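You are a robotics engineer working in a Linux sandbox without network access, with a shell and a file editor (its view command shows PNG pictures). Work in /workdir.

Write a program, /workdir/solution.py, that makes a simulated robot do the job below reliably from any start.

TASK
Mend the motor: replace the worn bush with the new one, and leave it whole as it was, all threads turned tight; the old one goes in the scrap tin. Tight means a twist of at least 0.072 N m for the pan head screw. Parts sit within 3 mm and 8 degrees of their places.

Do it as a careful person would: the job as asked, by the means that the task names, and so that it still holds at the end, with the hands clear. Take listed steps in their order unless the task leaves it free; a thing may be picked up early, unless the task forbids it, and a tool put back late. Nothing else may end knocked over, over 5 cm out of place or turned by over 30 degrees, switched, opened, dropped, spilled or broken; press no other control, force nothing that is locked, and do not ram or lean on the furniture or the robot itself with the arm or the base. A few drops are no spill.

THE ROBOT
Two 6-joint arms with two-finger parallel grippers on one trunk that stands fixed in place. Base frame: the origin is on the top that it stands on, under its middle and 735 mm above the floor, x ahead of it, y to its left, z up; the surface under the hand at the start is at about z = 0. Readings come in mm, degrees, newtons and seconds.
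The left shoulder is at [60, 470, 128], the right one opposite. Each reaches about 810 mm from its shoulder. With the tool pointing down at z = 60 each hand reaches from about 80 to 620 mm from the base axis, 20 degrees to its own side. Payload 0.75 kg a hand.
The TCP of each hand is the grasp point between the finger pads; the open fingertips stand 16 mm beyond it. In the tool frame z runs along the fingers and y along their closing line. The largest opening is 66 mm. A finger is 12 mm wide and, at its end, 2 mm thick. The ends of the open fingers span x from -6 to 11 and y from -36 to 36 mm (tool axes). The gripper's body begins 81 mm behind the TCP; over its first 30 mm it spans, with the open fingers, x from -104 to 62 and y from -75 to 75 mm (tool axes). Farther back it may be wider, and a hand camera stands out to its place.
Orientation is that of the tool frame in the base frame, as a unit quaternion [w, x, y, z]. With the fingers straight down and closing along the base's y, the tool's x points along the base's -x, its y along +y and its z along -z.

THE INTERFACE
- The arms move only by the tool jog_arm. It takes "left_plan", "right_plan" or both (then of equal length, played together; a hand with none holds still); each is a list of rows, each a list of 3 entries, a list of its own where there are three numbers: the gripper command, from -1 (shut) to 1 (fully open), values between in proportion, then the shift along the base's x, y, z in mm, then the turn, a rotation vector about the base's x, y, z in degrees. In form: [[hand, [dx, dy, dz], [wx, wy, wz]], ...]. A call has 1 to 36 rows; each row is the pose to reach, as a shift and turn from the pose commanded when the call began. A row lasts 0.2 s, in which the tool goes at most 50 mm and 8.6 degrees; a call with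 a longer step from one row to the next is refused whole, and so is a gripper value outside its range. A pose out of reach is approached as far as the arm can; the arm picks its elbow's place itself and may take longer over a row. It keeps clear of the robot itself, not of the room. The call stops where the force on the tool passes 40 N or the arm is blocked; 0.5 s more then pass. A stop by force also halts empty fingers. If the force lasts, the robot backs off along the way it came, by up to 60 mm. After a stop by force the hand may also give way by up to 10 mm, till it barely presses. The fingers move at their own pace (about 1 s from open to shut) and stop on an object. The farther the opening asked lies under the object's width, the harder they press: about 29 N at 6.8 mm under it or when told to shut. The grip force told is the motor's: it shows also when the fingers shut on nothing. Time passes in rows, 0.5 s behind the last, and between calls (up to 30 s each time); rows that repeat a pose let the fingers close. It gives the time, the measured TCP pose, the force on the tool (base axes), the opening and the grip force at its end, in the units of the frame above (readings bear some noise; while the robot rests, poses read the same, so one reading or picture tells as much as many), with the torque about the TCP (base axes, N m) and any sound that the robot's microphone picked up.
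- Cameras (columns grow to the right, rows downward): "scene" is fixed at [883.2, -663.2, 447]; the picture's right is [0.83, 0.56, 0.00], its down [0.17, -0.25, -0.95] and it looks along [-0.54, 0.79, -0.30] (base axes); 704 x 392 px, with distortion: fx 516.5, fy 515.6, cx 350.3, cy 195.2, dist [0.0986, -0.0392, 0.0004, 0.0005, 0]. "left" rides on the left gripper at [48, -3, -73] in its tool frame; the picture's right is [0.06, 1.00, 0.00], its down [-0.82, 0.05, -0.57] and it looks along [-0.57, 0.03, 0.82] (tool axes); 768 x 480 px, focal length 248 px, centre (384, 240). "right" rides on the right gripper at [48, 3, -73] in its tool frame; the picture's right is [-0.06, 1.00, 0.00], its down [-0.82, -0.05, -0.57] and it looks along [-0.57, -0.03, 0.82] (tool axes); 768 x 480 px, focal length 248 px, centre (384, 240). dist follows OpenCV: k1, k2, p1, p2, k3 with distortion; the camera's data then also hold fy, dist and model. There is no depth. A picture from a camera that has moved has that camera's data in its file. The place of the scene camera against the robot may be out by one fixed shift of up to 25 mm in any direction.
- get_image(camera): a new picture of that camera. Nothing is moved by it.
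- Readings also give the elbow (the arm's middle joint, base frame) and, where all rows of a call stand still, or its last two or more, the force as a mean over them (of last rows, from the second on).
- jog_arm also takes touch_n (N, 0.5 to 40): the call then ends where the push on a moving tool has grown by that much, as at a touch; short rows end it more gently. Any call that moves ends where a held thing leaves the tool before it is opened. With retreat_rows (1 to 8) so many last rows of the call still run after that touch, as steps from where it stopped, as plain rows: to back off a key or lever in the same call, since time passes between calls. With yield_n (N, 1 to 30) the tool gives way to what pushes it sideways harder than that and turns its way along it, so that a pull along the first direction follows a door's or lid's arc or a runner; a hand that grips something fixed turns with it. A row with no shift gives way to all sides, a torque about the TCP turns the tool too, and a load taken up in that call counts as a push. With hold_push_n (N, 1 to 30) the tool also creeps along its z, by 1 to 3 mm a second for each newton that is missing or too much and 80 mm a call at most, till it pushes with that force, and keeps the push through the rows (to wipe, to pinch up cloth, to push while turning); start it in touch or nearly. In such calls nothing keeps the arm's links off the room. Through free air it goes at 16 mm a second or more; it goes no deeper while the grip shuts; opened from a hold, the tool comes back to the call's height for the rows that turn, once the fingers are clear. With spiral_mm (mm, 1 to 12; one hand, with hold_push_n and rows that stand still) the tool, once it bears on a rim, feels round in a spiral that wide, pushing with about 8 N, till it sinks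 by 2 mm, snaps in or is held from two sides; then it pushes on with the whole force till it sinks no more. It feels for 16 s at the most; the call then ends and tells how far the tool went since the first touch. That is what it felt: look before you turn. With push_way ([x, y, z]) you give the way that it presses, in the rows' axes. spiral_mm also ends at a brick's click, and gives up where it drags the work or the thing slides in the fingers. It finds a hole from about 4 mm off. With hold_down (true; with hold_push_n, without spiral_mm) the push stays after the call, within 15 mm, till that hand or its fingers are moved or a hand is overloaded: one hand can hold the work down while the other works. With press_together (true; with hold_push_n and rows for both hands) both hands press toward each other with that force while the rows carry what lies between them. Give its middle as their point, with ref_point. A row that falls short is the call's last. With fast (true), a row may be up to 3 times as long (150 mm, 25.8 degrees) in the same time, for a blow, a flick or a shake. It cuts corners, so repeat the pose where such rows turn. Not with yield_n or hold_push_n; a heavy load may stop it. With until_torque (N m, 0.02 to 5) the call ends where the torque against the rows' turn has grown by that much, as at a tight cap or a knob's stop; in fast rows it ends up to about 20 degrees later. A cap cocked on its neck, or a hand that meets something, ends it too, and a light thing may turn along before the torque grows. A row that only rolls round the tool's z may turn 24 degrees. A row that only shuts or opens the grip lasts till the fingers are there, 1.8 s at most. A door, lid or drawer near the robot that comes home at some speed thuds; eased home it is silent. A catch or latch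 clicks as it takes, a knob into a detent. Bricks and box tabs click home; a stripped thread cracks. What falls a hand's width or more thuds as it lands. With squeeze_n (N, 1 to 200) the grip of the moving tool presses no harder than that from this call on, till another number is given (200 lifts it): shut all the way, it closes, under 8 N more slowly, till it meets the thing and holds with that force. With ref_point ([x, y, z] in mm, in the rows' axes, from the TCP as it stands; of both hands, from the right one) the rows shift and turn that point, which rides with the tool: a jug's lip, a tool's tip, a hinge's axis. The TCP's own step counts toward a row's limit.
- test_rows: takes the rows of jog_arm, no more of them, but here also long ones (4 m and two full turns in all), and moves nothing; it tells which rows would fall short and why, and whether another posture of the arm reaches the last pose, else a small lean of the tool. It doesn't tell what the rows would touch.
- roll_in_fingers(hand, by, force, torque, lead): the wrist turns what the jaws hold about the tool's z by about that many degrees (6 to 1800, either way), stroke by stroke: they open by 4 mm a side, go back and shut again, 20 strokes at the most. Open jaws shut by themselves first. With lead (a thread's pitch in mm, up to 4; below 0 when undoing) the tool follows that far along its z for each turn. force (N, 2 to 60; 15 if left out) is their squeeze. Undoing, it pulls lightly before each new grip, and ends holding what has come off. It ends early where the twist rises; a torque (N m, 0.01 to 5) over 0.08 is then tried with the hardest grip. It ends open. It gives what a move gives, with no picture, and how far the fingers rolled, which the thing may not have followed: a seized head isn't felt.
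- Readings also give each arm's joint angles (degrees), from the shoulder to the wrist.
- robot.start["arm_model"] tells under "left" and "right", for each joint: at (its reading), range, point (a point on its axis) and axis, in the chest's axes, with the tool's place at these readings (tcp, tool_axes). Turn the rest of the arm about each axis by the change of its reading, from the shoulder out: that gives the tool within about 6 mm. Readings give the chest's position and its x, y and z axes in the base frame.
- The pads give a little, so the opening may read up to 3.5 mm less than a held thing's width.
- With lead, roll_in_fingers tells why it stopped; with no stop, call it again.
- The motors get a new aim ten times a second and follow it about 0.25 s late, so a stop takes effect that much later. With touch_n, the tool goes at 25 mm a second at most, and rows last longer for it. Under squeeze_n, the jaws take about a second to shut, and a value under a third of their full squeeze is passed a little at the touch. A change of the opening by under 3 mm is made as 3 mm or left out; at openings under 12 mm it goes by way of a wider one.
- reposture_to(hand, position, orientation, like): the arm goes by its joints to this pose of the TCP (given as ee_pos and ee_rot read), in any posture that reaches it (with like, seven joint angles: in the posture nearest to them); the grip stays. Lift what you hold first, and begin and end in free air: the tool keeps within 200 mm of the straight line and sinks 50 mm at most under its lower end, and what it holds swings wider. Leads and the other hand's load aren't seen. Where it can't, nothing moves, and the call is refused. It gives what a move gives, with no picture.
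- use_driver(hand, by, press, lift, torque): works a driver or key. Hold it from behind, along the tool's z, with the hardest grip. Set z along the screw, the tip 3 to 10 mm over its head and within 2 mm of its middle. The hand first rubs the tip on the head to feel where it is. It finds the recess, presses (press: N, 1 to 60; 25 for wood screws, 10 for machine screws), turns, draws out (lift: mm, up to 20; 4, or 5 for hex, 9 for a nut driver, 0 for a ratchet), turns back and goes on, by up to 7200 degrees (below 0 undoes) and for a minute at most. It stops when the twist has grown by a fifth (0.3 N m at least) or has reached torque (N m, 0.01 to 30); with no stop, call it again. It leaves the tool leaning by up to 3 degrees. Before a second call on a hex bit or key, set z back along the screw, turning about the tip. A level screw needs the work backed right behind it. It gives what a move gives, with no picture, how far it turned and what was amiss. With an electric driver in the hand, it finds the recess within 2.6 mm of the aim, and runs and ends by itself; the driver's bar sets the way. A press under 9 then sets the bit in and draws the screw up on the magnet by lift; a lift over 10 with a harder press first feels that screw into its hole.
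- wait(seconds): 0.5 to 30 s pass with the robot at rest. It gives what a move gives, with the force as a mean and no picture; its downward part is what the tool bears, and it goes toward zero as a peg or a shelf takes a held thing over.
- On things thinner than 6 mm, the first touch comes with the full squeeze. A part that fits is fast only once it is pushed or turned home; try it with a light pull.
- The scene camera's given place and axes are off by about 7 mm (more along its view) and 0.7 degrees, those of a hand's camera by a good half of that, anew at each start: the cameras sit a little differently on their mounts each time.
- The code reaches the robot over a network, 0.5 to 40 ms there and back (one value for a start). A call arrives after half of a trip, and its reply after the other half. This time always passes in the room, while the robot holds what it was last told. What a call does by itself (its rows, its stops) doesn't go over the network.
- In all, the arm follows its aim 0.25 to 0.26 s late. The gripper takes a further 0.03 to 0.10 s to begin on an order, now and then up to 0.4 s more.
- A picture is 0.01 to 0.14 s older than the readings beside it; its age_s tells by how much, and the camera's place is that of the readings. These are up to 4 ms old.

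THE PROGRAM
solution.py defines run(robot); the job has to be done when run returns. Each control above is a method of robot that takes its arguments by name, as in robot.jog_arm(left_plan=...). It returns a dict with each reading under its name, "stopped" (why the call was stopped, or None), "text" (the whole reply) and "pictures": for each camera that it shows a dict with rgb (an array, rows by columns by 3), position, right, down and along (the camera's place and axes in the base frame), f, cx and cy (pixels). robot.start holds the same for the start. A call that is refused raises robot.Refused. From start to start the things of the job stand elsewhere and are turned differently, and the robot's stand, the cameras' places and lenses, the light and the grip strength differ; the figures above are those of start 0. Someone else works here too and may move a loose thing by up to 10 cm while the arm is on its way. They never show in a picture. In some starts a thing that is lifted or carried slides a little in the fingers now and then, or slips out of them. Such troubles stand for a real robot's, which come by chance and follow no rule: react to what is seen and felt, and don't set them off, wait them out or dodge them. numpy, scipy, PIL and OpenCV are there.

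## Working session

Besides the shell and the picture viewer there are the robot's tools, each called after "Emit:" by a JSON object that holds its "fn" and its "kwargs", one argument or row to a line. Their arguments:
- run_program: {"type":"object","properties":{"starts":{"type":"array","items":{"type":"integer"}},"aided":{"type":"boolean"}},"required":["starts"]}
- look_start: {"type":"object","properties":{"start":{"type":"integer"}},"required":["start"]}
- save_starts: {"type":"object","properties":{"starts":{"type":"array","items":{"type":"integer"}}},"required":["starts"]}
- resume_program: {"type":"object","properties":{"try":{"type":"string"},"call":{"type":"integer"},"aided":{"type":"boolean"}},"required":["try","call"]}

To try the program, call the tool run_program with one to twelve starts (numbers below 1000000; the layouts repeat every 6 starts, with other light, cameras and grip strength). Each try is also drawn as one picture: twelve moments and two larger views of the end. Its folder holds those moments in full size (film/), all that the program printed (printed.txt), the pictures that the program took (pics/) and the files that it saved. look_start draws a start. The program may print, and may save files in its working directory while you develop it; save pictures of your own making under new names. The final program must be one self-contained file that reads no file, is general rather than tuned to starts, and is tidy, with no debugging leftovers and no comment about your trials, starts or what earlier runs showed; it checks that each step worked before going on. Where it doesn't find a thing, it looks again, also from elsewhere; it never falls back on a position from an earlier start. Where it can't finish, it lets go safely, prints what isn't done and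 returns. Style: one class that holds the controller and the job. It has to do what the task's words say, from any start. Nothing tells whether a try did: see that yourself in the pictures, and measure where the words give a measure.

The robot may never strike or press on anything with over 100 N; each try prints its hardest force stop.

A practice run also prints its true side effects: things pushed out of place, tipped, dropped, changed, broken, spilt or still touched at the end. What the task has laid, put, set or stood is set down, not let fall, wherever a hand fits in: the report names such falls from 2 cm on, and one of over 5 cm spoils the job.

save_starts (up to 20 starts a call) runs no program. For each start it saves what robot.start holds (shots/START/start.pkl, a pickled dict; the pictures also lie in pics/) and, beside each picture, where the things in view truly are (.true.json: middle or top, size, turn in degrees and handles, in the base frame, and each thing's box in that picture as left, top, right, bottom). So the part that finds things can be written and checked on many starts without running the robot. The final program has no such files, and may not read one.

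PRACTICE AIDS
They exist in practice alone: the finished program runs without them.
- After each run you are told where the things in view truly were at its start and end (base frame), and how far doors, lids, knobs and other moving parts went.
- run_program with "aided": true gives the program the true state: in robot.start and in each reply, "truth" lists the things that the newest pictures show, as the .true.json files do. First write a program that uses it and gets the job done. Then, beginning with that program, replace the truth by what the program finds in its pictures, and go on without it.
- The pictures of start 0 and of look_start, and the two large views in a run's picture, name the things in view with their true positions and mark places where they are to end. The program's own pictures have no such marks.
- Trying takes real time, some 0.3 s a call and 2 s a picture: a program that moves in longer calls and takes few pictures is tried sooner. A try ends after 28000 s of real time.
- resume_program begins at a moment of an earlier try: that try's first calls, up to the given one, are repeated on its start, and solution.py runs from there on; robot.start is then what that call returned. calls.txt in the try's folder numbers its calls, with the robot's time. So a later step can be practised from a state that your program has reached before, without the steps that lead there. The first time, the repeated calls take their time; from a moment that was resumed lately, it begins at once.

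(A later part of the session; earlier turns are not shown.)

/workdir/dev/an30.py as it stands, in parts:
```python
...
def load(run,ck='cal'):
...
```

Emit:
{"fn": "run_program", "kwargs": {
  "starts": [200,201,202,203,204,205,206,207,208,209,210,211],
  "aided": false
}}

```text
start 200: the program ran to its end; ended at 2359 s after 1300 calls; force stops 0; side effects: none; picture: runs/068_start200/film.png
truly, at the start (base frame, mm): new bush middle [480.0, 100.0, 22.0], turned 90.0 degrees; oil slinger middle [430.0, -50.0, 114.0], turned 90.0 degrees; vented end cap middle [430.0, -50.0, 104.0], turned 90.0 degrees; bush retainer middle [430.0, -50.0, 95.0], turned 90.0 degrees; pan head screw middle [405.0, -24.0, 110.0], turned 90.0 degrees; pan head screw middle [405.0, -75.0, 110.0], turned 90.0 degrees; pan head screw middle [455.0, -75.0, 110.0], turned 90.0 degrees; pan head screw middle [455.0, -24.0, 110.0], turned 90.0 degrees; scrap tin top [390.0, 250.0, 16.0], turned 90.0 degrees; motor leaflet middle [175.0, -35.0, 133.0], turned 88.0 degrees; customer motor middle [415.0, -50.0, 87.0], turned 90.0 degrees; scrap tin middle [390.0, 250.0, 23.0], turned 90.0 degrees; motor service board middle [460.0, -50.0, 19.0], turned 90.0 degrees; service screwdriver middle [560.0, 240.0, 27.0], turned -90.0 degrees
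truly, at the end (base frame, mm): vented end cap middle [427.0, -50.0, 103.0], turned 90.0 degrees; pan head screw middle [401.0, -24.0, 110.0], turned -142.0 degrees; pan head screw middle [402.0, -75.0, 110.0], turned 74.0 degrees; pan head screw middle [453.0, -74.0, 110.0], turned 57.0 degrees; pan head screw middle [452.0, -23.0, 110.0], turned -165.0 degrees; worn bush middle [392.0, 248.0, 26.0], turned 121.0 degrees; scrap tin top [390.0, 250.0, 16.0], turned 90.0 degrees; scrap tin middle [390.0, 250.0, 23.0], turned 90.0 degrees; service screwdriver middle [560.0, 240.0, 27.0], turned -90.0 degrees; customer motor middle [412.0, -49.0, 87.0], turned 90.0 degrees; motor service board middle [460.0, -50.0, 19.0], turned 90.0 degrees; motor leaflet middle [175.0, -35.0, 133.0], turned 88.0 degrees
The new bush is in, the motor is whole with its screws tight, and the worn bush is in the scrap tin.

start 201: the program ran to its end; ended at 2409 s after 1374 calls; force stops 0; side effects: none; picture: runs/068_start201/film.png
truly, at the start (base frame, mm): new bush middle [480.0, 100.0, 22.0], turned 90.0 degrees; oil slinger middle [430.0, -50.0, 114.0], turned 90.0 degrees; vented end cap middle [430.0, -50.0, 104.0], turned 90.0 degrees; bush retainer middle [430.0, -50.0, 95.0], turned 90.0 degrees; pan head screw middle [405.0, -25.0, 110.0], turned 90.0 degrees; pan head screw middle [405.0, -75.0, 110.0], turned 90.0 degrees; pan head screw middle [455.0, -75.0, 110.0], turned 90.0 degrees; pan head screw middle [455.0, -25.0, 110.0], turned 90.0 degrees; scrap tin top [390.0, 250.0, 16.0], turned 90.0 degrees; motor leaflet middle [180.0, -73.0, 133.0], turned 88.0 degrees; customer motor middle [415.0, -50.0, 87.0], turned 90.0 degrees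; scrap tin middle [390.0, 250.0, 23.0], turned 90.0 degrees; motor service board middle [460.0, -50.0, 19.0], turned 90.0 degrees; service screwdriver middle [560.0, 240.0, 27.0], turned -90.0 degrees
truly, at the end (base frame, mm): oil slinger middle [427.0, -49.0, 114.0], turned 87.0 degrees; vented end cap middle [428.0, -49.0, 103.0], turned 91.0 degrees; pan head screw middle [401.0, -24.0, 110.0], turned 33.0 degrees; pan head screw middle [402.0, -75.0, 110.0], turned 156.0 degrees; pan head screw middle [453.0, -74.0, 110.0], turned 108.0 degrees; pan head screw middle [452.0, -23.0, 110.0], turned 7.0 degrees; worn bush middle [390.0, 251.0, 26.0], turned 124.0 degrees; scrap tin top [390.0, 250.0, 16.0], turned 90.0 degrees; scrap tin middle [390.0, 250.0, 23.0], turned 90.0 degrees; service screwdriver middle [560.0, 240.0, 27.0], turned -90.0 degrees; customer motor middle [412.0, -49.0, 87.0], turned 91.0 degrees; motor leaflet middle [180.0, -73.0, 133.0], turned 88.0 degrees; motor service board middle [460.0, -50.0, 19.0], turned 90.0 degrees
The new bush is in, the motor is whole with its screws tight, and the worn bush is in the scrap tin.

start 202: the program ran to its end; ended at 2474 s after 1424 calls; force stops 0; side effects: none; picture: runs/068_start202/film.png
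truly, at the start (base frame, mm): new bush middle [480.0, 100.0, 22.0], turned 90.0 degrees; oil slinger middle [430.0, -50.0, 114.0], turned 90.0 degrees; vented end cap middle [430.0, -50.0, 104.0], turned 90.0 degrees; bush retainer middle [430.0, -50.0, 95.0], turned 90.0 degrees; pan head screw middle [405.0, -75.0, 110.0], turned 90.0 degrees; pan head screw middle [455.0, -75.0, 110.0], turned 90.0 degrees; pan head screw middle [455.0, -24.0, 110.0], turned 90.0 degrees; scrap tin top [390.0, 250.0, 16.0], turned 90.0 degrees; customer motor middle [415.0, -50.0, 87.0], turned 90.0 degrees; motor leaflet middle [167.0, -18.0, 133.0], turned 88.0 degrees; scrap tin middle [390.0, 250.0, 23.0], turned 90.0 degrees; motor service board middle [460.0, -50.0, 19.0], turned 90.0 degrees; service screwdriver middle [560.0, 240.0, 27.0], turned -90.0 degrees
truly, at the end (base frame, mm): vented end cap middle [428.0, -49.0, 103.0], turned 90.0 degrees; pan head screw middle [402.0, -24.0, 110.0], turned -86.0 degrees; pan head screw middle [402.0, -75.0, 110.0], turned 118.0 degrees; pan head screw middle [453.0, -75.0, 110.0], turned 38.0 degrees; pan head screw middle [452.0, -24.0, 110.0], turned 132.0 degrees; worn bush middle [391.0, 250.0, 26.0], turned 120.0 degrees; scrap tin top [390.0, 250.0, 16.0], turned 90.0 degrees; scrap tin middle [390.0, 250.0, 23.0], turned 90.0 degrees; service screwdriver middle [560.0, 240.0, 27.0], turned -90.0 degrees; customer motor middle [412.0, -50.0, 87.0], turned 90.0 degrees; motor service board middle [460.0, -50.0, 19.0], turned 90.0 degrees; motor leaflet middle [167.0, -18.0, 133.0], turned 88.0 degrees
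The new bush is in, the motor is whole with its screws tight, and the worn bush is in the scrap tin.

start 203: the program ran to its end; ended at 2969 s after 1749 calls; force stops 0; side effects: none; picture: runs/068_start203/film.png
truly, at the start (base frame, mm): new bush middle [480.0, 100.0, 22.0], turned 90.0 degrees; oil slinger middle [430.0, -50.0, 114.0], turned 90.0 degrees; vented end cap middle [430.0, -50.0, 104.0], turned 90.0 degrees; bush retainer middle [430.0, -50.0, 95.0], turned 90.0 degrees; pan head screw middle [405.0, -24.0, 110.0], turned 90.0 degrees; pan head screw middle [405.0, -75.0, 110.0], turned 90.0 degrees; pan head screw middle [455.0, -75.0, 110.0], turned 90.0 degrees; pan head screw middle [455.0, -24.0, 110.0], turned 90.0 degrees; scrap tin top [390.0, 250.0, 16.0], turned 90.0 degrees; motor leaflet middle [173.0, -116.0, 133.0], turned 89.0 degrees; customer motor middle [415.0, -50.0, 87.0], turned 90.0 degrees; scrap tin middle [390.0, 250.0, 23.0], turned 90.0 degrees; motor service board middle [460.0, -50.0, 19.0], turned 90.0 degrees; service screwdriver middle [560.0, 240.0, 27.0], turned -90.0 degrees
truly, at the end (base frame, mm): oil slinger middle [427.0, -50.0, 114.0], turned 90.0 degrees; vented end cap middle [427.0, -49.0, 103.0], turned 89.0 degrees; pan head screw middle [401.0, -24.0, 110.0], turned -81.0 degrees; pan head screw middle [402.0, -75.0, 110.0], turned -155.0 degrees; pan head screw middle [453.0, -75.0, 110.0], turned -94.0 degrees; pan head screw middle [452.0, -24.0, 110.0], turned 52.0 degrees; worn bush middle [390.0, 252.0, 26.0], turned 121.0 degrees; scrap tin top [390.0, 250.0, 16.0], turned 90.0 degrees; scrap tin middle [390.0, 250.0, 23.0], turned 90.0 degrees; service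 screwdriver middle [560.0, 240.0, 27.0], turned -90.0 degrees; customer motor middle [412.0, -50.0, 87.0], turned 91.0 degrees; motor leaflet middle [173.0, -116.0, 133.0], turned 89.0 degrees; motor service board middle [460.0, -50.0, 19.0], turned 90.0 degrees
The new bush is in, the motor is whole with its screws tight, and the worn bush is in the scrap tin.

start 204: the program ran to its end; ended at 2466 s after 1397 calls; force stops 0; side effects: none; picture: runs/068_start204/film.png
truly, at the start (base frame, mm): new bush middle [480.0, 100.0, 22.0], turned 90.0 degrees; oil slinger middle [430.0, -50.0, 114.0], turned 90.0 degrees; vented end cap middle [430.0, -50.0, 104.0], turned 90.0 degrees; bush retainer middle [430.0, -50.0, 95.0], turned 90.0 degrees; pan head screw middle [405.0, -24.0, 110.0], turned 90.0 degrees; pan head screw middle [405.0, -75.0, 110.0], turned 90.0 degrees; pan head screw middle [455.0, -75.0, 110.0], turned 90.0 degrees; pan head screw middle [455.0, -24.0, 110.0], turned 90.0 degrees; scrap tin top [390.0, 250.0, 16.0], turned 90.0 degrees; customer motor middle [415.0, -50.0, 87.0], turned 90.0 degrees; motor leaflet middle [170.0, -113.0, 133.0], turned 88.0 degrees; scrap tin middle [390.0, 250.0, 23.0], turned 90.0 degrees; motor service board middle [460.0, -50.0, 19.0], turned 90.0 degrees; service screwdriver middle [560.0, 240.0, 27.0], turned -90.0 degrees
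truly, at the end (base frame, mm): oil slinger middle [429.0, -49.0, 114.0], turned 83.0 degrees; vented end cap middle [429.0, -51.0, 103.0], turned 90.0 degrees; pan head screw middle [403.0, -24.0, 110.0], turned 61.0 degrees; pan head screw middle [404.0, -75.0, 110.0], turned 134.0 degrees; pan head screw middle [454.0, -75.0, 110.0], turned 119.0 degrees; pan head screw middle [454.0, -24.0, 110.0], turned -95.0 degrees; worn bush middle [393.0, 248.0, 26.0], turned 121.0 degrees; scrap tin top [390.0, 250.0, 16.0], turned 90.0 degrees; scrap tin middle [390.0, 250.0, 23.0], turned 90.0 degrees; service screwdriver middle [560.0, 240.0, 27.0], turned -90.0 degrees; customer motor middle [414.0, -50.0, 87.0], turned 90.0 degrees; motor leaflet middle [170.0, -113.0, 133.0], turned 88.0 degrees; motor service board middle [461.0, -50.0, 19.0], turned 90.0 degrees
The new bush is in, the motor is whole with its screws tight, and the worn bush is in the scrap tin.

start 205: the program ran to its end; ended at 2403 s after 1352 calls; force stops 0; side effects: none; picture: runs/068_start205/film.png
truly, at the start (base frame, mm): new bush middle [480.0, 100.0, 22.0], turned 90.0 degrees; vented end cap middle [430.0, -50.0, 104.0], turned 90.0 degrees; pan head screw middle [405.0, -75.0, 110.0], turned 90.0 degrees; pan head screw middle [455.0, -75.0, 110.0], turned 90.0 degrees; pan head screw middle [455.0, -25.0, 110.0], turned 90.0 degrees; scrap tin top [390.0, 250.0, 16.0], turned 90.0 degrees; motor leaflet middle [164.0, -117.0, 133.0], turned 90.0 degrees; customer motor middle [415.0, -50.0, 87.0], turned 90.0 degrees; motor service board middle [460.0, -50.0, 19.0], turned 90.0 degrees; scrap tin middle [390.0, 250.0, 23.0], turned 90.0 degrees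; service screwdriver middle [560.0, 240.0, 27.0], turned -90.0 degrees
truly, at the end (base frame, mm): vented end cap middle [428.0, -48.0, 103.0], turned 90.0 degrees; pan head screw middle [401.0, -24.0, 110.0], turned -136.0 degrees; pan head screw middle [402.0, -74.0, 110.0], turned 47.0 degrees; pan head screw middle [453.0, -74.0, 110.0], turned 66.0 degrees; pan head screw middle [452.0, -23.0, 110.0], turned -33.0 degrees; worn bush middle [390.0, 251.0, 26.0], turned 122.0 degrees; scrap tin top [390.0, 250.0, 16.0], turned 90.0 degrees; scrap tin middle [390.0, 250.0, 23.0], turned 90.0 degrees; service screwdriver middle [560.0, 240.0, 27.0], turned -90.0 degrees; customer motor middle [412.0, -49.0, 87.0], turned 91.0 degrees; motor leaflet middle [164.0, -117.0, 133.0], turned 90.0 degrees; motor service board middle [460.0, -50.0, 19.0], turned 90.0 degrees
The new bush is in, the motor is whole with its screws tight, and the worn bush is in the scrap tin.

start 206: the program ran to its end; ended at 2512 s after 1433 calls; force stops 0; side effects: none; picture: runs/068_start206/film.png
truly, at the start (base frame, mm): new bush middle [480.0, 100.0, 22.0], turned 90.0 degrees; oil slinger middle [430.0, -50.0, 114.0], turned 90.0 degrees; vented end cap middle [430.0, -50.0, 104.0], turned 90.0 degrees; bush retainer middle [430.0, -50.0, 95.0], turned 90.0 degrees; pan head screw middle [405.0, -24.0, 110.0], turned 90.0 degrees; pan head screw middle [405.0, -75.0, 110.0], turned 90.0 degrees; pan head screw middle [455.0, -75.0, 110.0], turned 90.0 degrees; pan head screw middle [455.0, -24.0, 110.0], turned 90.0 degrees; scrap tin top [390.0, 250.0, 16.0], turned 90.0 degrees; customer motor middle [415.0, -50.0, 87.0], turned 90.0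 degrees; motor leaflet middle [175.0, -35.0, 133.0], turned 88.0 degrees; motor service board middle [460.0, -50.0, 19.0], turned 90.0 degrees; scrap tin middle [390.0, 250.0, 23.0], turned 90.0 degrees; service screwdriver middle [560.0, 240.0, 27.0], turned -90.0 degrees
truly, at the end (base frame, mm): vented end cap middle [429.0, -48.0, 103.0], turned 90.0 degrees; pan head screw middle [404.0, -24.0, 110.0], turned 107.0 degrees; pan head screw middle [404.0, -74.0, 110.0], turned 123.0 degrees; pan head screw middle [455.0, -74.0, 110.0], turned 47.0 degrees; pan head screw middle [454.0, -23.0, 110.0], turned 84.0 degrees; worn bush middle [391.0, 248.0, 26.0], turned 125.0 degrees; scrap tin top [390.0, 250.0, 16.0], turned 90.0 degrees; scrap tin middle [390.0, 250.0, 23.0], turned 90.0 degrees; service screwdriver middle [560.0, 240.0, 27.0], turned -90.0 degrees; customer motor middle [414.0, -49.0, 87.0], turned 90.0 degrees; motor service board middle [460.0, -50.0, 19.0], turned 90.0 degrees; motor leaflet middle [175.0, -35.0, 133.0], turned 88.0 degrees
The new bush is in, the motor is whole with its screws tight, and the worn bush is in the scrap tin.

start 207: the program ran to its end; ended at 2395 s after 1377 calls; force stops 0; side effects: none; picture: runs/068_start207/film.png
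truly, at the start (base frame, mm): new bush middle [480.0, 100.0, 22.0], turned 90.0 degrees; oil slinger middle [430.0, -50.0, 114.0], turned 90.0 degrees; vented end cap middle [430.0, -50.0, 104.0], turned 90.0 degrees; pan head screw middle [405.0, -25.0, 110.0], turned 90.0 degrees; pan head screw middle [405.0, -75.0, 110.0], turned 90.0 degrees; pan head screw middle [455.0, -75.0, 110.0], turned 90.0 degrees; pan head screw middle [455.0, -25.0, 110.0], turned 90.0 degrees; scrap tin top [390.0, 250.0, 16.0], turned 90.0 degrees; motor leaflet middle [180.0, -73.0, 133.0], turned 88.0 degrees; customer motor middle [415.0, -50.0, 87.0], turned 90.0 degrees; motor service board middle [460.0, -50.0, 19.0], turned 90.0 degrees; scrap tin middle [390.0, 250.0, 23.0], turned 90.0 degrees; service screwdriver middle [560.0, 240.0, 27.0], turned -90.0 degrees
truly, at the end (base frame, mm): oil slinger middle [428.0, -49.0, 114.0], turned 89.0 degrees; vented end cap middle [429.0, -49.0, 103.0], turned 90.0 degrees; pan head screw middle [402.0, -24.0, 110.0], turned 7.0 degrees; pan head screw middle [403.0, -75.0, 110.0], turned 134.0 degrees; pan head screw middle [453.0, -74.0, 110.0], turned 64.0 degrees; pan head screw middle [453.0, -23.0, 110.0], turned -59.0 degrees; worn bush middle [391.0, 250.0, 26.0], turned 122.0 degrees; scrap tin top [390.0, 250.0, 16.0], turned 90.0 degrees; scrap tin middle [390.0, 250.0, 23.0], turned 90.0 degrees; service screwdriver middle [560.0, 240.0, 27.0], turned -90.0 degrees; customer motor middle [413.0, -49.0, 87.0], turned 90.0 degrees; motor leaflet middle [180.0, -73.0, 133.0], turned 88.0 degrees; motor service board middle [460.0, -50.0, 19.0], turned 90.0 degrees
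The new bush is in, the motor is whole with its screws tight, and the worn bush is in the scrap tin.

start 208: the program ran to its end; ended at 2735 s after 1626 calls; force stops 0; side effects: none; picture: runs/068_start208/film.png
truly, at the start (base frame, mm): new bush middle [480.0, 100.0, 22.0], turned 90.0 degrees; oil slinger middle [430.0, -50.0, 114.0], turned 90.0 degrees; vented end cap middle [430.0, -50.0, 104.0], turned 90.0 degrees; bush retainer middle [430.0, -50.0, 95.0], turned 90.0 degrees; pan head screw middle [405.0, -25.0, 110.0], turned 90.0 degrees; pan head screw middle [405.0, -75.0, 110.0], turned 90.0 degrees; pan head screw middle [455.0, -75.0, 110.0], turned 90.0 degrees; pan head screw middle [455.0, -25.0, 110.0], turned 90.0 degrees; scrap tin top [390.0, 250.0, 16.0], turned 90.0 degrees; customer motor middle [415.0, -50.0, 87.0], turned 90.0 degrees; motor leaflet middle [167.0, -18.0, 133.0], turned 88.0 degrees; motor service board middle [460.0, -50.0, 19.0], turned 90.0 degrees; scrap tin middle [390.0, 250.0, 23.0], turned 90.0 degrees; service screwdriver middle [560.0, 240.0, 27.0], turned -90.0 degrees
truly, at the end (base frame, mm): vented end cap middle [426.0, -49.0, 103.0], turned 90.0 degrees; pan head screw middle [402.0, -24.0, 110.0], turned -113.0 degrees; pan head screw middle [402.0, -75.0, 110.0], turned -120.0 degrees; pan head screw middle [453.0, -74.0, 110.0], turned 114.0 degrees; pan head screw middle [452.0, -23.0, 110.0], turned 146.0 degrees; worn bush middle [390.0, 247.0, 26.0], turned 125.0 degrees; scrap tin top [390.0, 250.0, 16.0], turned 90.0 degrees; scrap tin middle [390.0, 250.0, 23.0], turned 90.0 degrees; service screwdriver middle [560.0, 240.0, 27.0], turned -90.0 degrees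; customer motor middle [412.0, -49.0, 87.0], turned 90.0 degrees; motor service board middle [460.0, -50.0, 19.0], turned 90.0 degrees; motor leaflet middle [167.0, -18.0, 133.0], turned 88.0 degrees
The new bush is in, the motor is whole with its screws tight, and the worn bush is in the scrap tin.

start 209: the program ran to its end; ended at 2350 s after 1305 calls; force stops 0; side effects: none; picture: runs/068_start209/film.png
truly, at the start (base frame, mm): new bush middle [480.0, 100.0, 22.0], turned 90.0 degrees; vented end cap middle [430.0, -50.0, 104.0], turned 90.0 degrees; pan head screw middle [405.0, -75.0, 110.0], turned 90.0 degrees; pan head screw middle [455.0, -75.0, 110.0], turned 90.0 degrees; pan head screw middle [455.0, -25.0, 110.0], turned 90.0 degrees; scrap tin top [390.0, 250.0, 16.0], turned 90.0 degrees; motor leaflet middle [173.0, -116.0, 133.0], turned 89.0 degrees; customer motor middle [415.0, -50.0, 87.0], turned 90.0 degrees; motor service board middle [460.0, -50.0, 19.0], turned 90.0 degrees; scrap tin middle [390.0, 250.0, 23.0], turned 90.0 degrees; service screwdriver middle [560.0, 240.0, 27.0], turned -90.0 degrees
truly, at the end (base frame, mm): vented end cap middle [429.0, -49.0, 103.0], turned 91.0 degrees; pan head screw middle [402.0, -24.0, 110.0], turned 82.0 degrees; pan head screw middle [403.0, -75.0, 110.0], turned -107.0 degrees; pan head screw middle [454.0, -74.0, 110.0], turned 105.0 degrees; pan head screw middle [453.0, -23.0, 110.0], turned -53.0 degrees; worn bush middle [390.0, 250.0, 26.0], turned 119.0 degrees; scrap tin top [390.0, 250.0, 16.0], turned 90.0 degrees; scrap tin middle [390.0, 250.0, 23.0], turned 90.0 degrees; service screwdriver middle [560.0, 240.0, 27.0], turned -90.0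 degrees; customer motor middle [413.0, -49.0, 87.0], turned 91.0 degrees; motor leaflet middle [173.0, -116.0, 133.0], turned 89.0 degrees; motor service board middle [460.0, -50.0, 19.0], turned 90.0 degrees
The new bush is in, the motor is whole with its screws tight, and the worn bush is in the scrap tin.

start 210: the program ran to its end; ended at 2331 s after 1323 calls; force stops 0; side effects: none; picture: runs/068_start210/film.png
truly, at the start (base frame, mm): new bush middle [480.0, 100.0, 22.0], turned 90.0 degrees; oil slinger middle [430.0, -50.0, 114.0], turned 90.0 degrees; vented end cap middle [430.0, -50.0, 104.0], turned 90.0 degrees; pan head screw middle [405.0, -25.0, 110.0], turned 90.0 degrees; pan head screw middle [405.0, -75.0, 110.0], turned 90.0 degrees; pan head screw middle [455.0, -75.0, 110.0], turned 90.0 degrees; pan head screw middle [455.0, -25.0, 110.0], turned 90.0 degrees; scrap tin top [390.0, 250.0, 16.0], turned 90.0 degrees; motor leaflet middle [170.0, -113.0, 133.0], turned 88.0 degrees; customer motor middle [415.0, -50.0, 87.0], turned 90.0 degrees; scrap tin middle [390.0, 250.0, 23.0], turned 90.0 degrees; motor service board middle [460.0, -50.0, 19.0], turned 90.0 degrees; service screwdriver middle [560.0, 240.0, 27.0], turned -90.0 degrees
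truly, at the end (base frame, mm): oil slinger middle [428.0, -49.0, 114.0], turned 86.0 degrees; vented end cap middle [429.0, -50.0, 103.0], turned 90.0 degrees; pan head screw middle [402.0, -24.0, 110.0], turned 39.0 degrees; pan head screw middle [403.0, -75.0, 110.0], turned 167.0 degrees; pan head screw middle [454.0, -75.0, 110.0], turned 108.0 degrees; pan head screw middle [453.0, -24.0, 110.0], turned -164.0 degrees; worn bush middle [393.0, 251.0, 26.0], turned 124.0 degrees; scrap tin top [390.0, 250.0, 16.0], turned 90.0 degrees; scrap tin middle [390.0, 250.0, 23.0], turned 90.0 degrees; service screwdriver middle [560.0, 240.0, 27.0], turned -90.0 degrees; customer motor middle [413.0, -50.0, 87.0], turned 90.0 degrees; motor leaflet middle [170.0, -113.0, 133.0], turned 88.0 degrees; motor service board middle [460.0, -50.0, 19.0], turned 90.0 degrees
The new bush is in, the motor is whole with its screws tight, and the worn bush is in the scrap tin.

start 211: the program ran to its end; ended at 2353 s after 1359 calls; force stops 0; side effects: none; picture: runs/068_start211/film.png
truly, at the start (base frame, mm): new bush middle [480.0, 100.0, 22.0], turned 90.0 degrees; oil slinger middle [430.0, -50.0, 114.0], turned 90.0 degrees; vented end cap middle [430.0, -50.0, 104.0], turned 90.0 degrees; bush retainer middle [430.0, -50.0, 95.0], turned 90.0 degrees; pan head screw middle [405.0, -25.0, 110.0], turned 90.0 degrees; pan head screw middle [405.0, -75.0, 110.0], turned 90.0 degrees; pan head screw middle [455.0, -75.0, 110.0], turned 90.0 degrees; pan head screw middle [455.0, -25.0, 110.0], turned 90.0 degrees; scrap tin top [390.0, 250.0, 16.0], turned 90.0 degrees; motor leaflet middle [164.0, -117.0, 133.0], turned 90.0 degrees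; customer motor middle [415.0, -50.0, 87.0], turned 90.0 degrees; scrap tin middle [390.0, 250.0, 23.0], turned 90.0 degrees; motor service board middle [460.0, -50.0, 19.0], turned 90.0 degrees; service screwdriver middle [560.0, 240.0, 27.0], turned -90.0 degrees
truly, at the end (base frame, mm): oil slinger middle [427.0, -50.0, 114.0], turned 84.0 degrees; vented end cap middle [427.0, -50.0, 103.0], turned 90.0 degrees; pan head screw middle [402.0, -24.0, 110.0], turned -157.0 degrees; pan head screw middle [402.0, -75.0, 110.0], turned 173.0 degrees; pan head screw middle [453.0, -75.0, 110.0], turned 99.0 degrees; pan head screw middle [453.0, -24.0, 110.0], turned 21.0 degrees; worn bush middle [390.0, 250.0, 26.0], turned 124.0 degrees; scrap tin top [390.0, 250.0, 16.0], turned 90.0 degrees; scrap tin middle [390.0, 250.0, 23.0], turned 90.0 degrees; service screwdriver middle [560.0, 240.0, 27.0], turned -90.0 degrees; customer motor middle [412.0, -50.0, 87.0], turned 90.0 degrees; motor leaflet middle [164.0, -117.0, 133.0], turned 90.0 degrees; motor service board middle [460.0, -50.0, 19.0], turned 90.0 degrees
The new bush is in, the motor is whole with its screws tight, and the worn bush is in the scrap tin.
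```

```bash
cd /workdir; ls runs/068_start200 runs/068_start200/film; ls runs/068_start200/pics | wc -l; ls runs/068_start200/pics | tail -8; tail -12 runs/068_start200/calls.txt | cut -c1-250; cat runs/068_start200/pics/$(ls runs/068_start200/pics | grep json | tail -1)
```

```text
runs/068_start200:
calls.txt
film
film.png
pics
printed.txt
solution.py

runs/068_start200/film:
00_0s.png
01_51s.png
02_128s.png
03_207s.png
04_324s.png
05_613s.png
06_757s.png
07_1037s.png
08_1281s.png
09_1579s.png
10_2156s.png
11_2359s.png
166
922_left.json
922_left.png
933_right.json
933_right.png
938_right.json
938_right.png
942_right.json
942_right.png
1289 2335.8 s jog_arm
1290 2336.6 s reposture_to
1291 2339.6 s jog_arm
1292 2343.0 s jog_arm
1293 2344.9 s jog_arm
1294 2345.6 s reposture_to
1295 2348.3 s jog_arm
1296 2350.1 s jog_arm
1297 2350.8 s jog_arm
1298 2352.6 s jog_arm
1299 2354.5 s jog_arm
1300 2358.9 s jog_arm
{"position": [370.9, -105.8, 264.5], "right": [-0.6746, 0.7371, -0.0412], "down": [0.5971, 0.5775, 0.5567], "along": [0.4341, 0.351, -0.8297], "f": 247.6, "cx": 384.0, "cy": 240.0, "age_s": 0.114}
```

View /workdir/runs/068_start203/film.png

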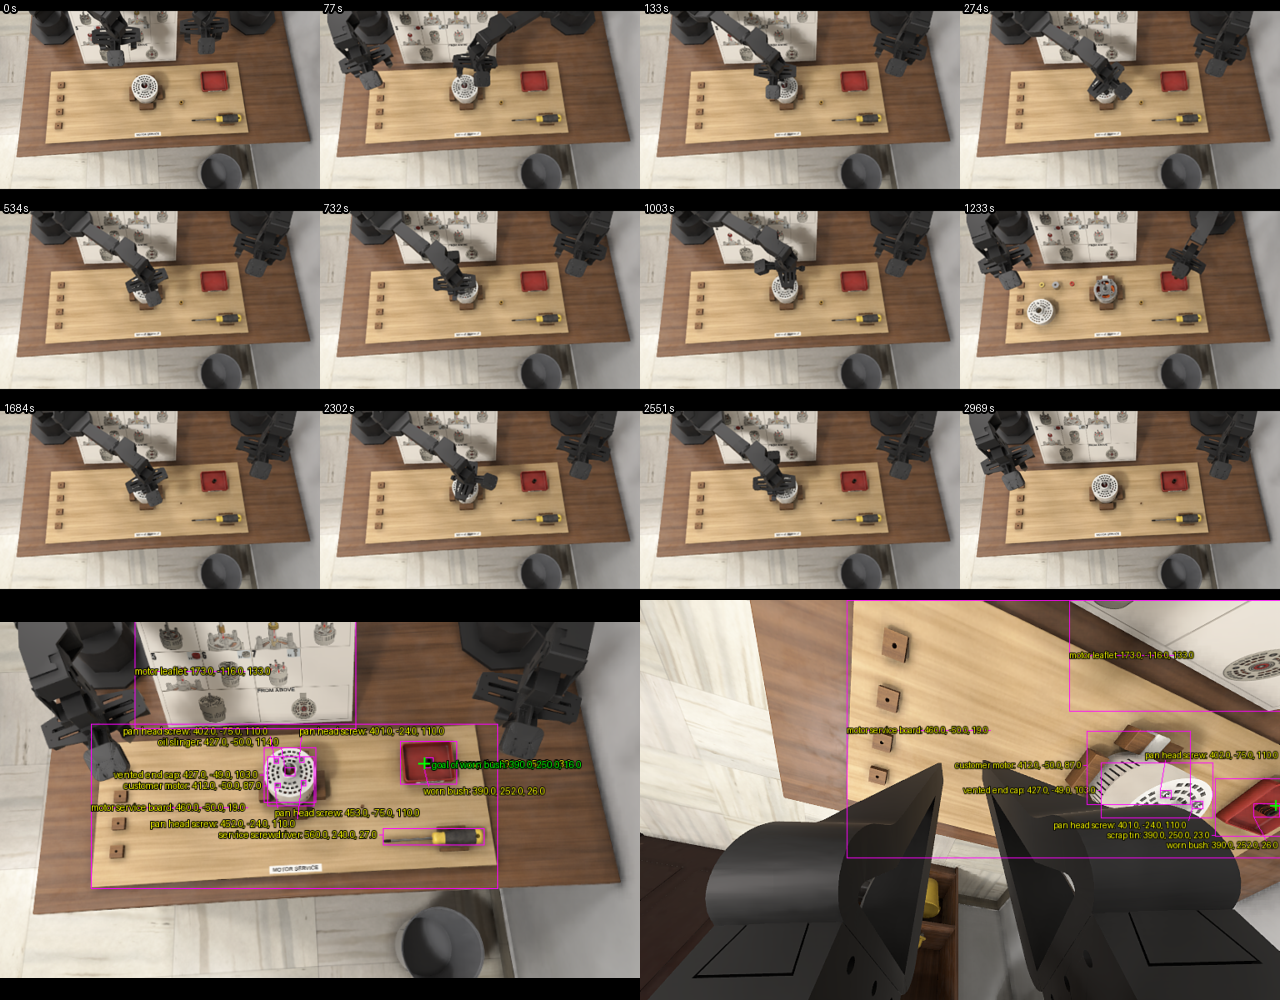

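```bash
cd /workdir && cat > dev/an50.py <<'EOF'
import sys, glob, json, os, numpy as np, cv2
run=sys.argv[1]; starts=list(map(int,sys.argv[2:]))
def pics(d):
    out=[]
    for j in glob.glob(d+'/pics/*.json'):
        b=os.path.basename(j)
        if 'true' in b: continue
        n,c=b[:-5].split('_'); out.append((int(n),c,json.load(open(j)),j[:-5]+'.png'))
    return sorted(out,key=lambda e:e[0])
def proj(m,p):
    v=np.array(p)-m['position']; z=v@m['along']; return np.array([v@m['right']/z*m['f']+m['cx'],v@m['down']/z*m['f']+m['cy']]),z
rows=[]
for s in starts:
    P=pics(f'runs/{run}_start{s}')
    lefts=[n for n,c,m,f in P if c=='left' and m['position'][1]>60 and m['position'][2]<200 and n>300 and m['along'][2]<-0.6]
    t0=max(lefts)
    near=[(n,m,f) for n,c,m,f in P if c=='right' and n>t0 and np.hypot(m['position'][0]-430,m['position'][1]+50)<110 and m['position'][2]>230]
    back=[e for e in near if e[1]['position'][1]<-85 and e[1]['position'][0]<395]
    cells=[]
    for n,m,f in back[:12]:
        im=cv2.imread(f); (u,v),z=proj(m,[430,-50,105])
        r=45/z*m['f']; M=np.array([[80/r,0,80-u*80/r],[0,80/r,80-v*80/r]])
        c=cv2.warpAffine(im,M,(160,160),flags=cv2.INTER_CUBIC); cv2.putText(c,f'{s}:{n}',(2,12),0,0.45,(0,255,255),1); cells.append(c)
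    print(s,len(back),[n for n,_,_ in back])
    cells+= [np.zeros((160,160,3),np.uint8)]*(12-len(cells))
    rows.append(np.hstack(cells))
cv2.imwrite('/tmp/a.png',np.vstack(rows))
EOF
python3 dev/an50.py 068 200 201 202 203 204 205 206 207 208 209 210 211
```

```text
Traceback (most recent call last):
  File "/workdir/dev/an50.py", line 16, in <module>
    t0=max(lefts)
ValueError: max() iterable argument is empty
```

View /tmp/a.png

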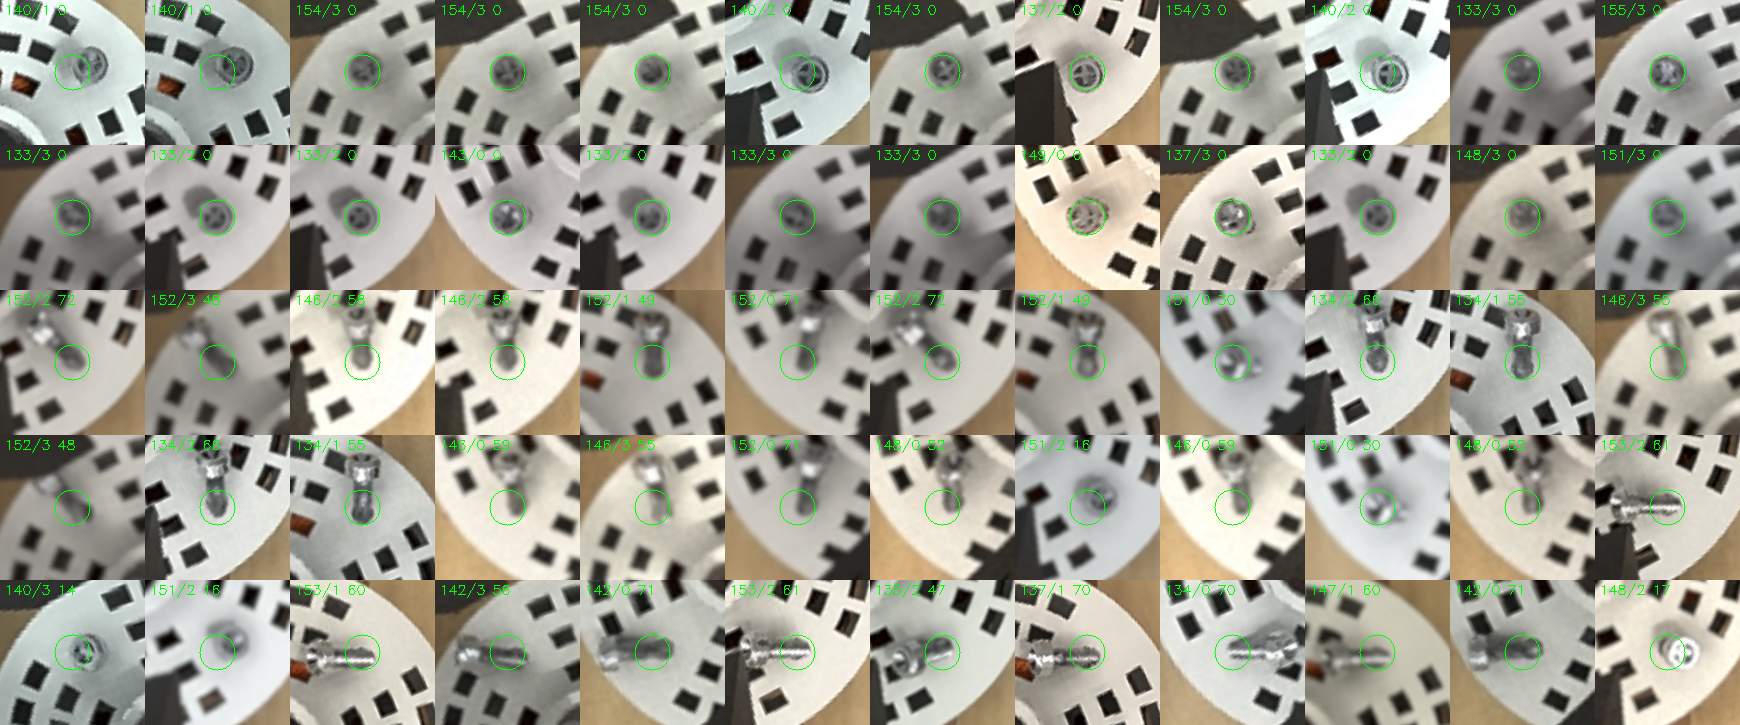

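```bash
cd /workdir && rm -f /tmp/a.png; python3 - <<'EOF'
import glob,json,os
d='runs/068_start200'
L=[]
for j in glob.glob(d+'/pics/*.json'):
    b=os.path.basename(j)[:-5]; m=json.load(open(j)); L.append((int(b.split('_')[0]),b.split('_')[1],[round(x) for x in m['position']]))
print(' | '.join(f'{n}{c[0]} {p}' for n,c,p in sorted(L)))
print([l.split()[0] for l in open(d+'/calls.txt') if 'get_image' in l])
EOF
```

```text
0l [281, 129, 325] | 0r [276, -137, 325] | 0s [588, -663, 522] | 7r [368, -113, 275] | 12r [355, -281, 178] | 16r [381, -113, 269] | 20r [375, -49, 268] | 24r [421, -31, 275] | 27r [435, -27, 279] | 31r [365, -54, 261] | 35r [424, -116, 266] | 38r [380, -106, 237] | 42r [302, -190, 243] | 45r [386, -121, 266] | 52l [356, 150, 179] | 57l [370, 35, 259] | 61l [431, 30, 261] | 65l [431, -9, 280] | 69l [350, -17, 259] | 72l [371, 27, 232] | 76l [297, 126, 242] | 83r [369, -106, 264] | 179r [407, -70, 244] | 332r [475, -124, 266] | 370r [482, -120, 228] | 384r [482, -119, 227] | 398r [479, -119, 228] | 454r [362, -1, 259] | 542r [443, -72, 280] | 548r [456, -52, 277] | 554r [448, -43, 221] | 565r [521, -334, 216] | 571r [380, -101, 251] | 578r [382, -99, 185] | 589r [321, -243, 145] | 595r [381, -100, 247] | 605r [383, -99, 166] | 615r [326, -297, 147] | 621r [380, -101, 252] | 628r [382, -99, 173] | 639r [310, -355, 146] | 645r [381, -102, 251] | 658r [383, -98, 163] | 668r [302, -16, 144] | 676l [355, 258, 278] | 681l [294, 102, 144] | 687l [294, 101, 92] | 691l [328, 287, 136] | 703l [378, 183, 278] | 707l [423, 145, 141] | 713l [425, 143, 92] | 723l [295, 103, 144] | 731r [301, -16, 143] | 738r [301, -12, 95] | 742r [383, -101, 259] | 761r [382, -102, 257] | 767r [308, -358, 143] | 773r [310, -354, 84] | 777r [382, -98, 249] | 792r [379, -101, 257] |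 798r [321, -301, 142] | 806r [326, -298, 98] | 810r [381, -96, 261] | 832r [380, -102, 254] | 838r [317, -245, 143] | 845r [320, -244, 85] | 849r [381, -99, 249] | 862r [380, -100, 251] | 869r [503, -318, 198] | 875r [458, -54, 279] | 881r [523, -333, 211] | 887r [518, -322, 160] | 894l [426, 86, 121] | 896r [448, -43, 321] | 900r [449, -46, 246] | 906l [426, 85, 121] | 922l [426, 84, 121] | 933r [441, -72, 278] | 938r [458, -53, 280] | 942r [371, -106, 264] | 1035r [406, -71, 247] | 1183r [478, -122, 264] | 1284r [364, -3, 259]
['6', '10', '14', '17', '20', '23', '26', '29', '32', '35', '38', '44', '48', '51', '54', '57', '60', '63', '69', '147', '286', '322', '335', '349', '402', '486', '491', '497', '508', '514', '521', '531', '537', '547', '557', '563', '570', '580', '586', '599', '609', '616', '621', '627', '631', '643', '647', '653', '663', '670', '677', '681', '700', '706', '712', '716', '730', '736', '744', '748', '770', '776', '782', '786', '799', '806', '812', '818', '824', '831', '833', '836', '842', '858', '869', '874', '878', '969', '1113', '1212']
```

```bash
cd /workdir && sed -i "s/if c=='left' and m\['position'\]\[1\]>60.*/if c=='left' and n>300 and m['position'][0]<330 and m['position'][2]<170]/" dev/an50.py && python3 - <<'EOF'
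p='/workdir/dev/an50.py'; s=open(p).read()
s=s.replace("    cells=[]\n","    capn=min(n for n,c,m,f in P if c=='left' and n>t0); back=[e for e in back if e[0]<capn]\n    cells=[]\n").replace('back[:12]','back[:10]').replace('(12-len','(10-len')
open(p,'w').write(s)
EOF
python3 dev/an50.py 068 200 201 202 203 204 205 && cp /tmp/a.png /tmp/s1.png && python3 dev/an50.py 068 206 207 208 209 210 211 && cp /tmp/a.png /tmp/s2.png
```

```text
200 8 [742, 761, 777, 792, 810, 832, 849, 862]
201 8 [754, 773, 790, 804, 826, 841, 857, 874]
202 9 [771, 796, 814, 824, 844, 859, 880, 900, 920]
203 9 [805, 829, 845, 866, 883, 901, 922, 942, 959]
204 8 [717, 740, 757, 776, 795, 821, 839, 853]
205 8 [744, 762, 779, 800, 819, 835, 850, 869]
206 9 [791, 815, 833, 855, 873, 894, 912, 928, 939]
207 8 [708, 731, 747, 764, 783, 802, 819, 839]
208 11 [720, 737, 752, 764, 781, 798, 816, 835, 852, 890, 902]
209 8 [702, 724, 741, 753, 771, 790, 806, 827]
210 8 [723, 748, 764, 780, 799, 815, 833, 851]
211 8 [740, 766, 783, 803, 825, 845, 865, 883]
```

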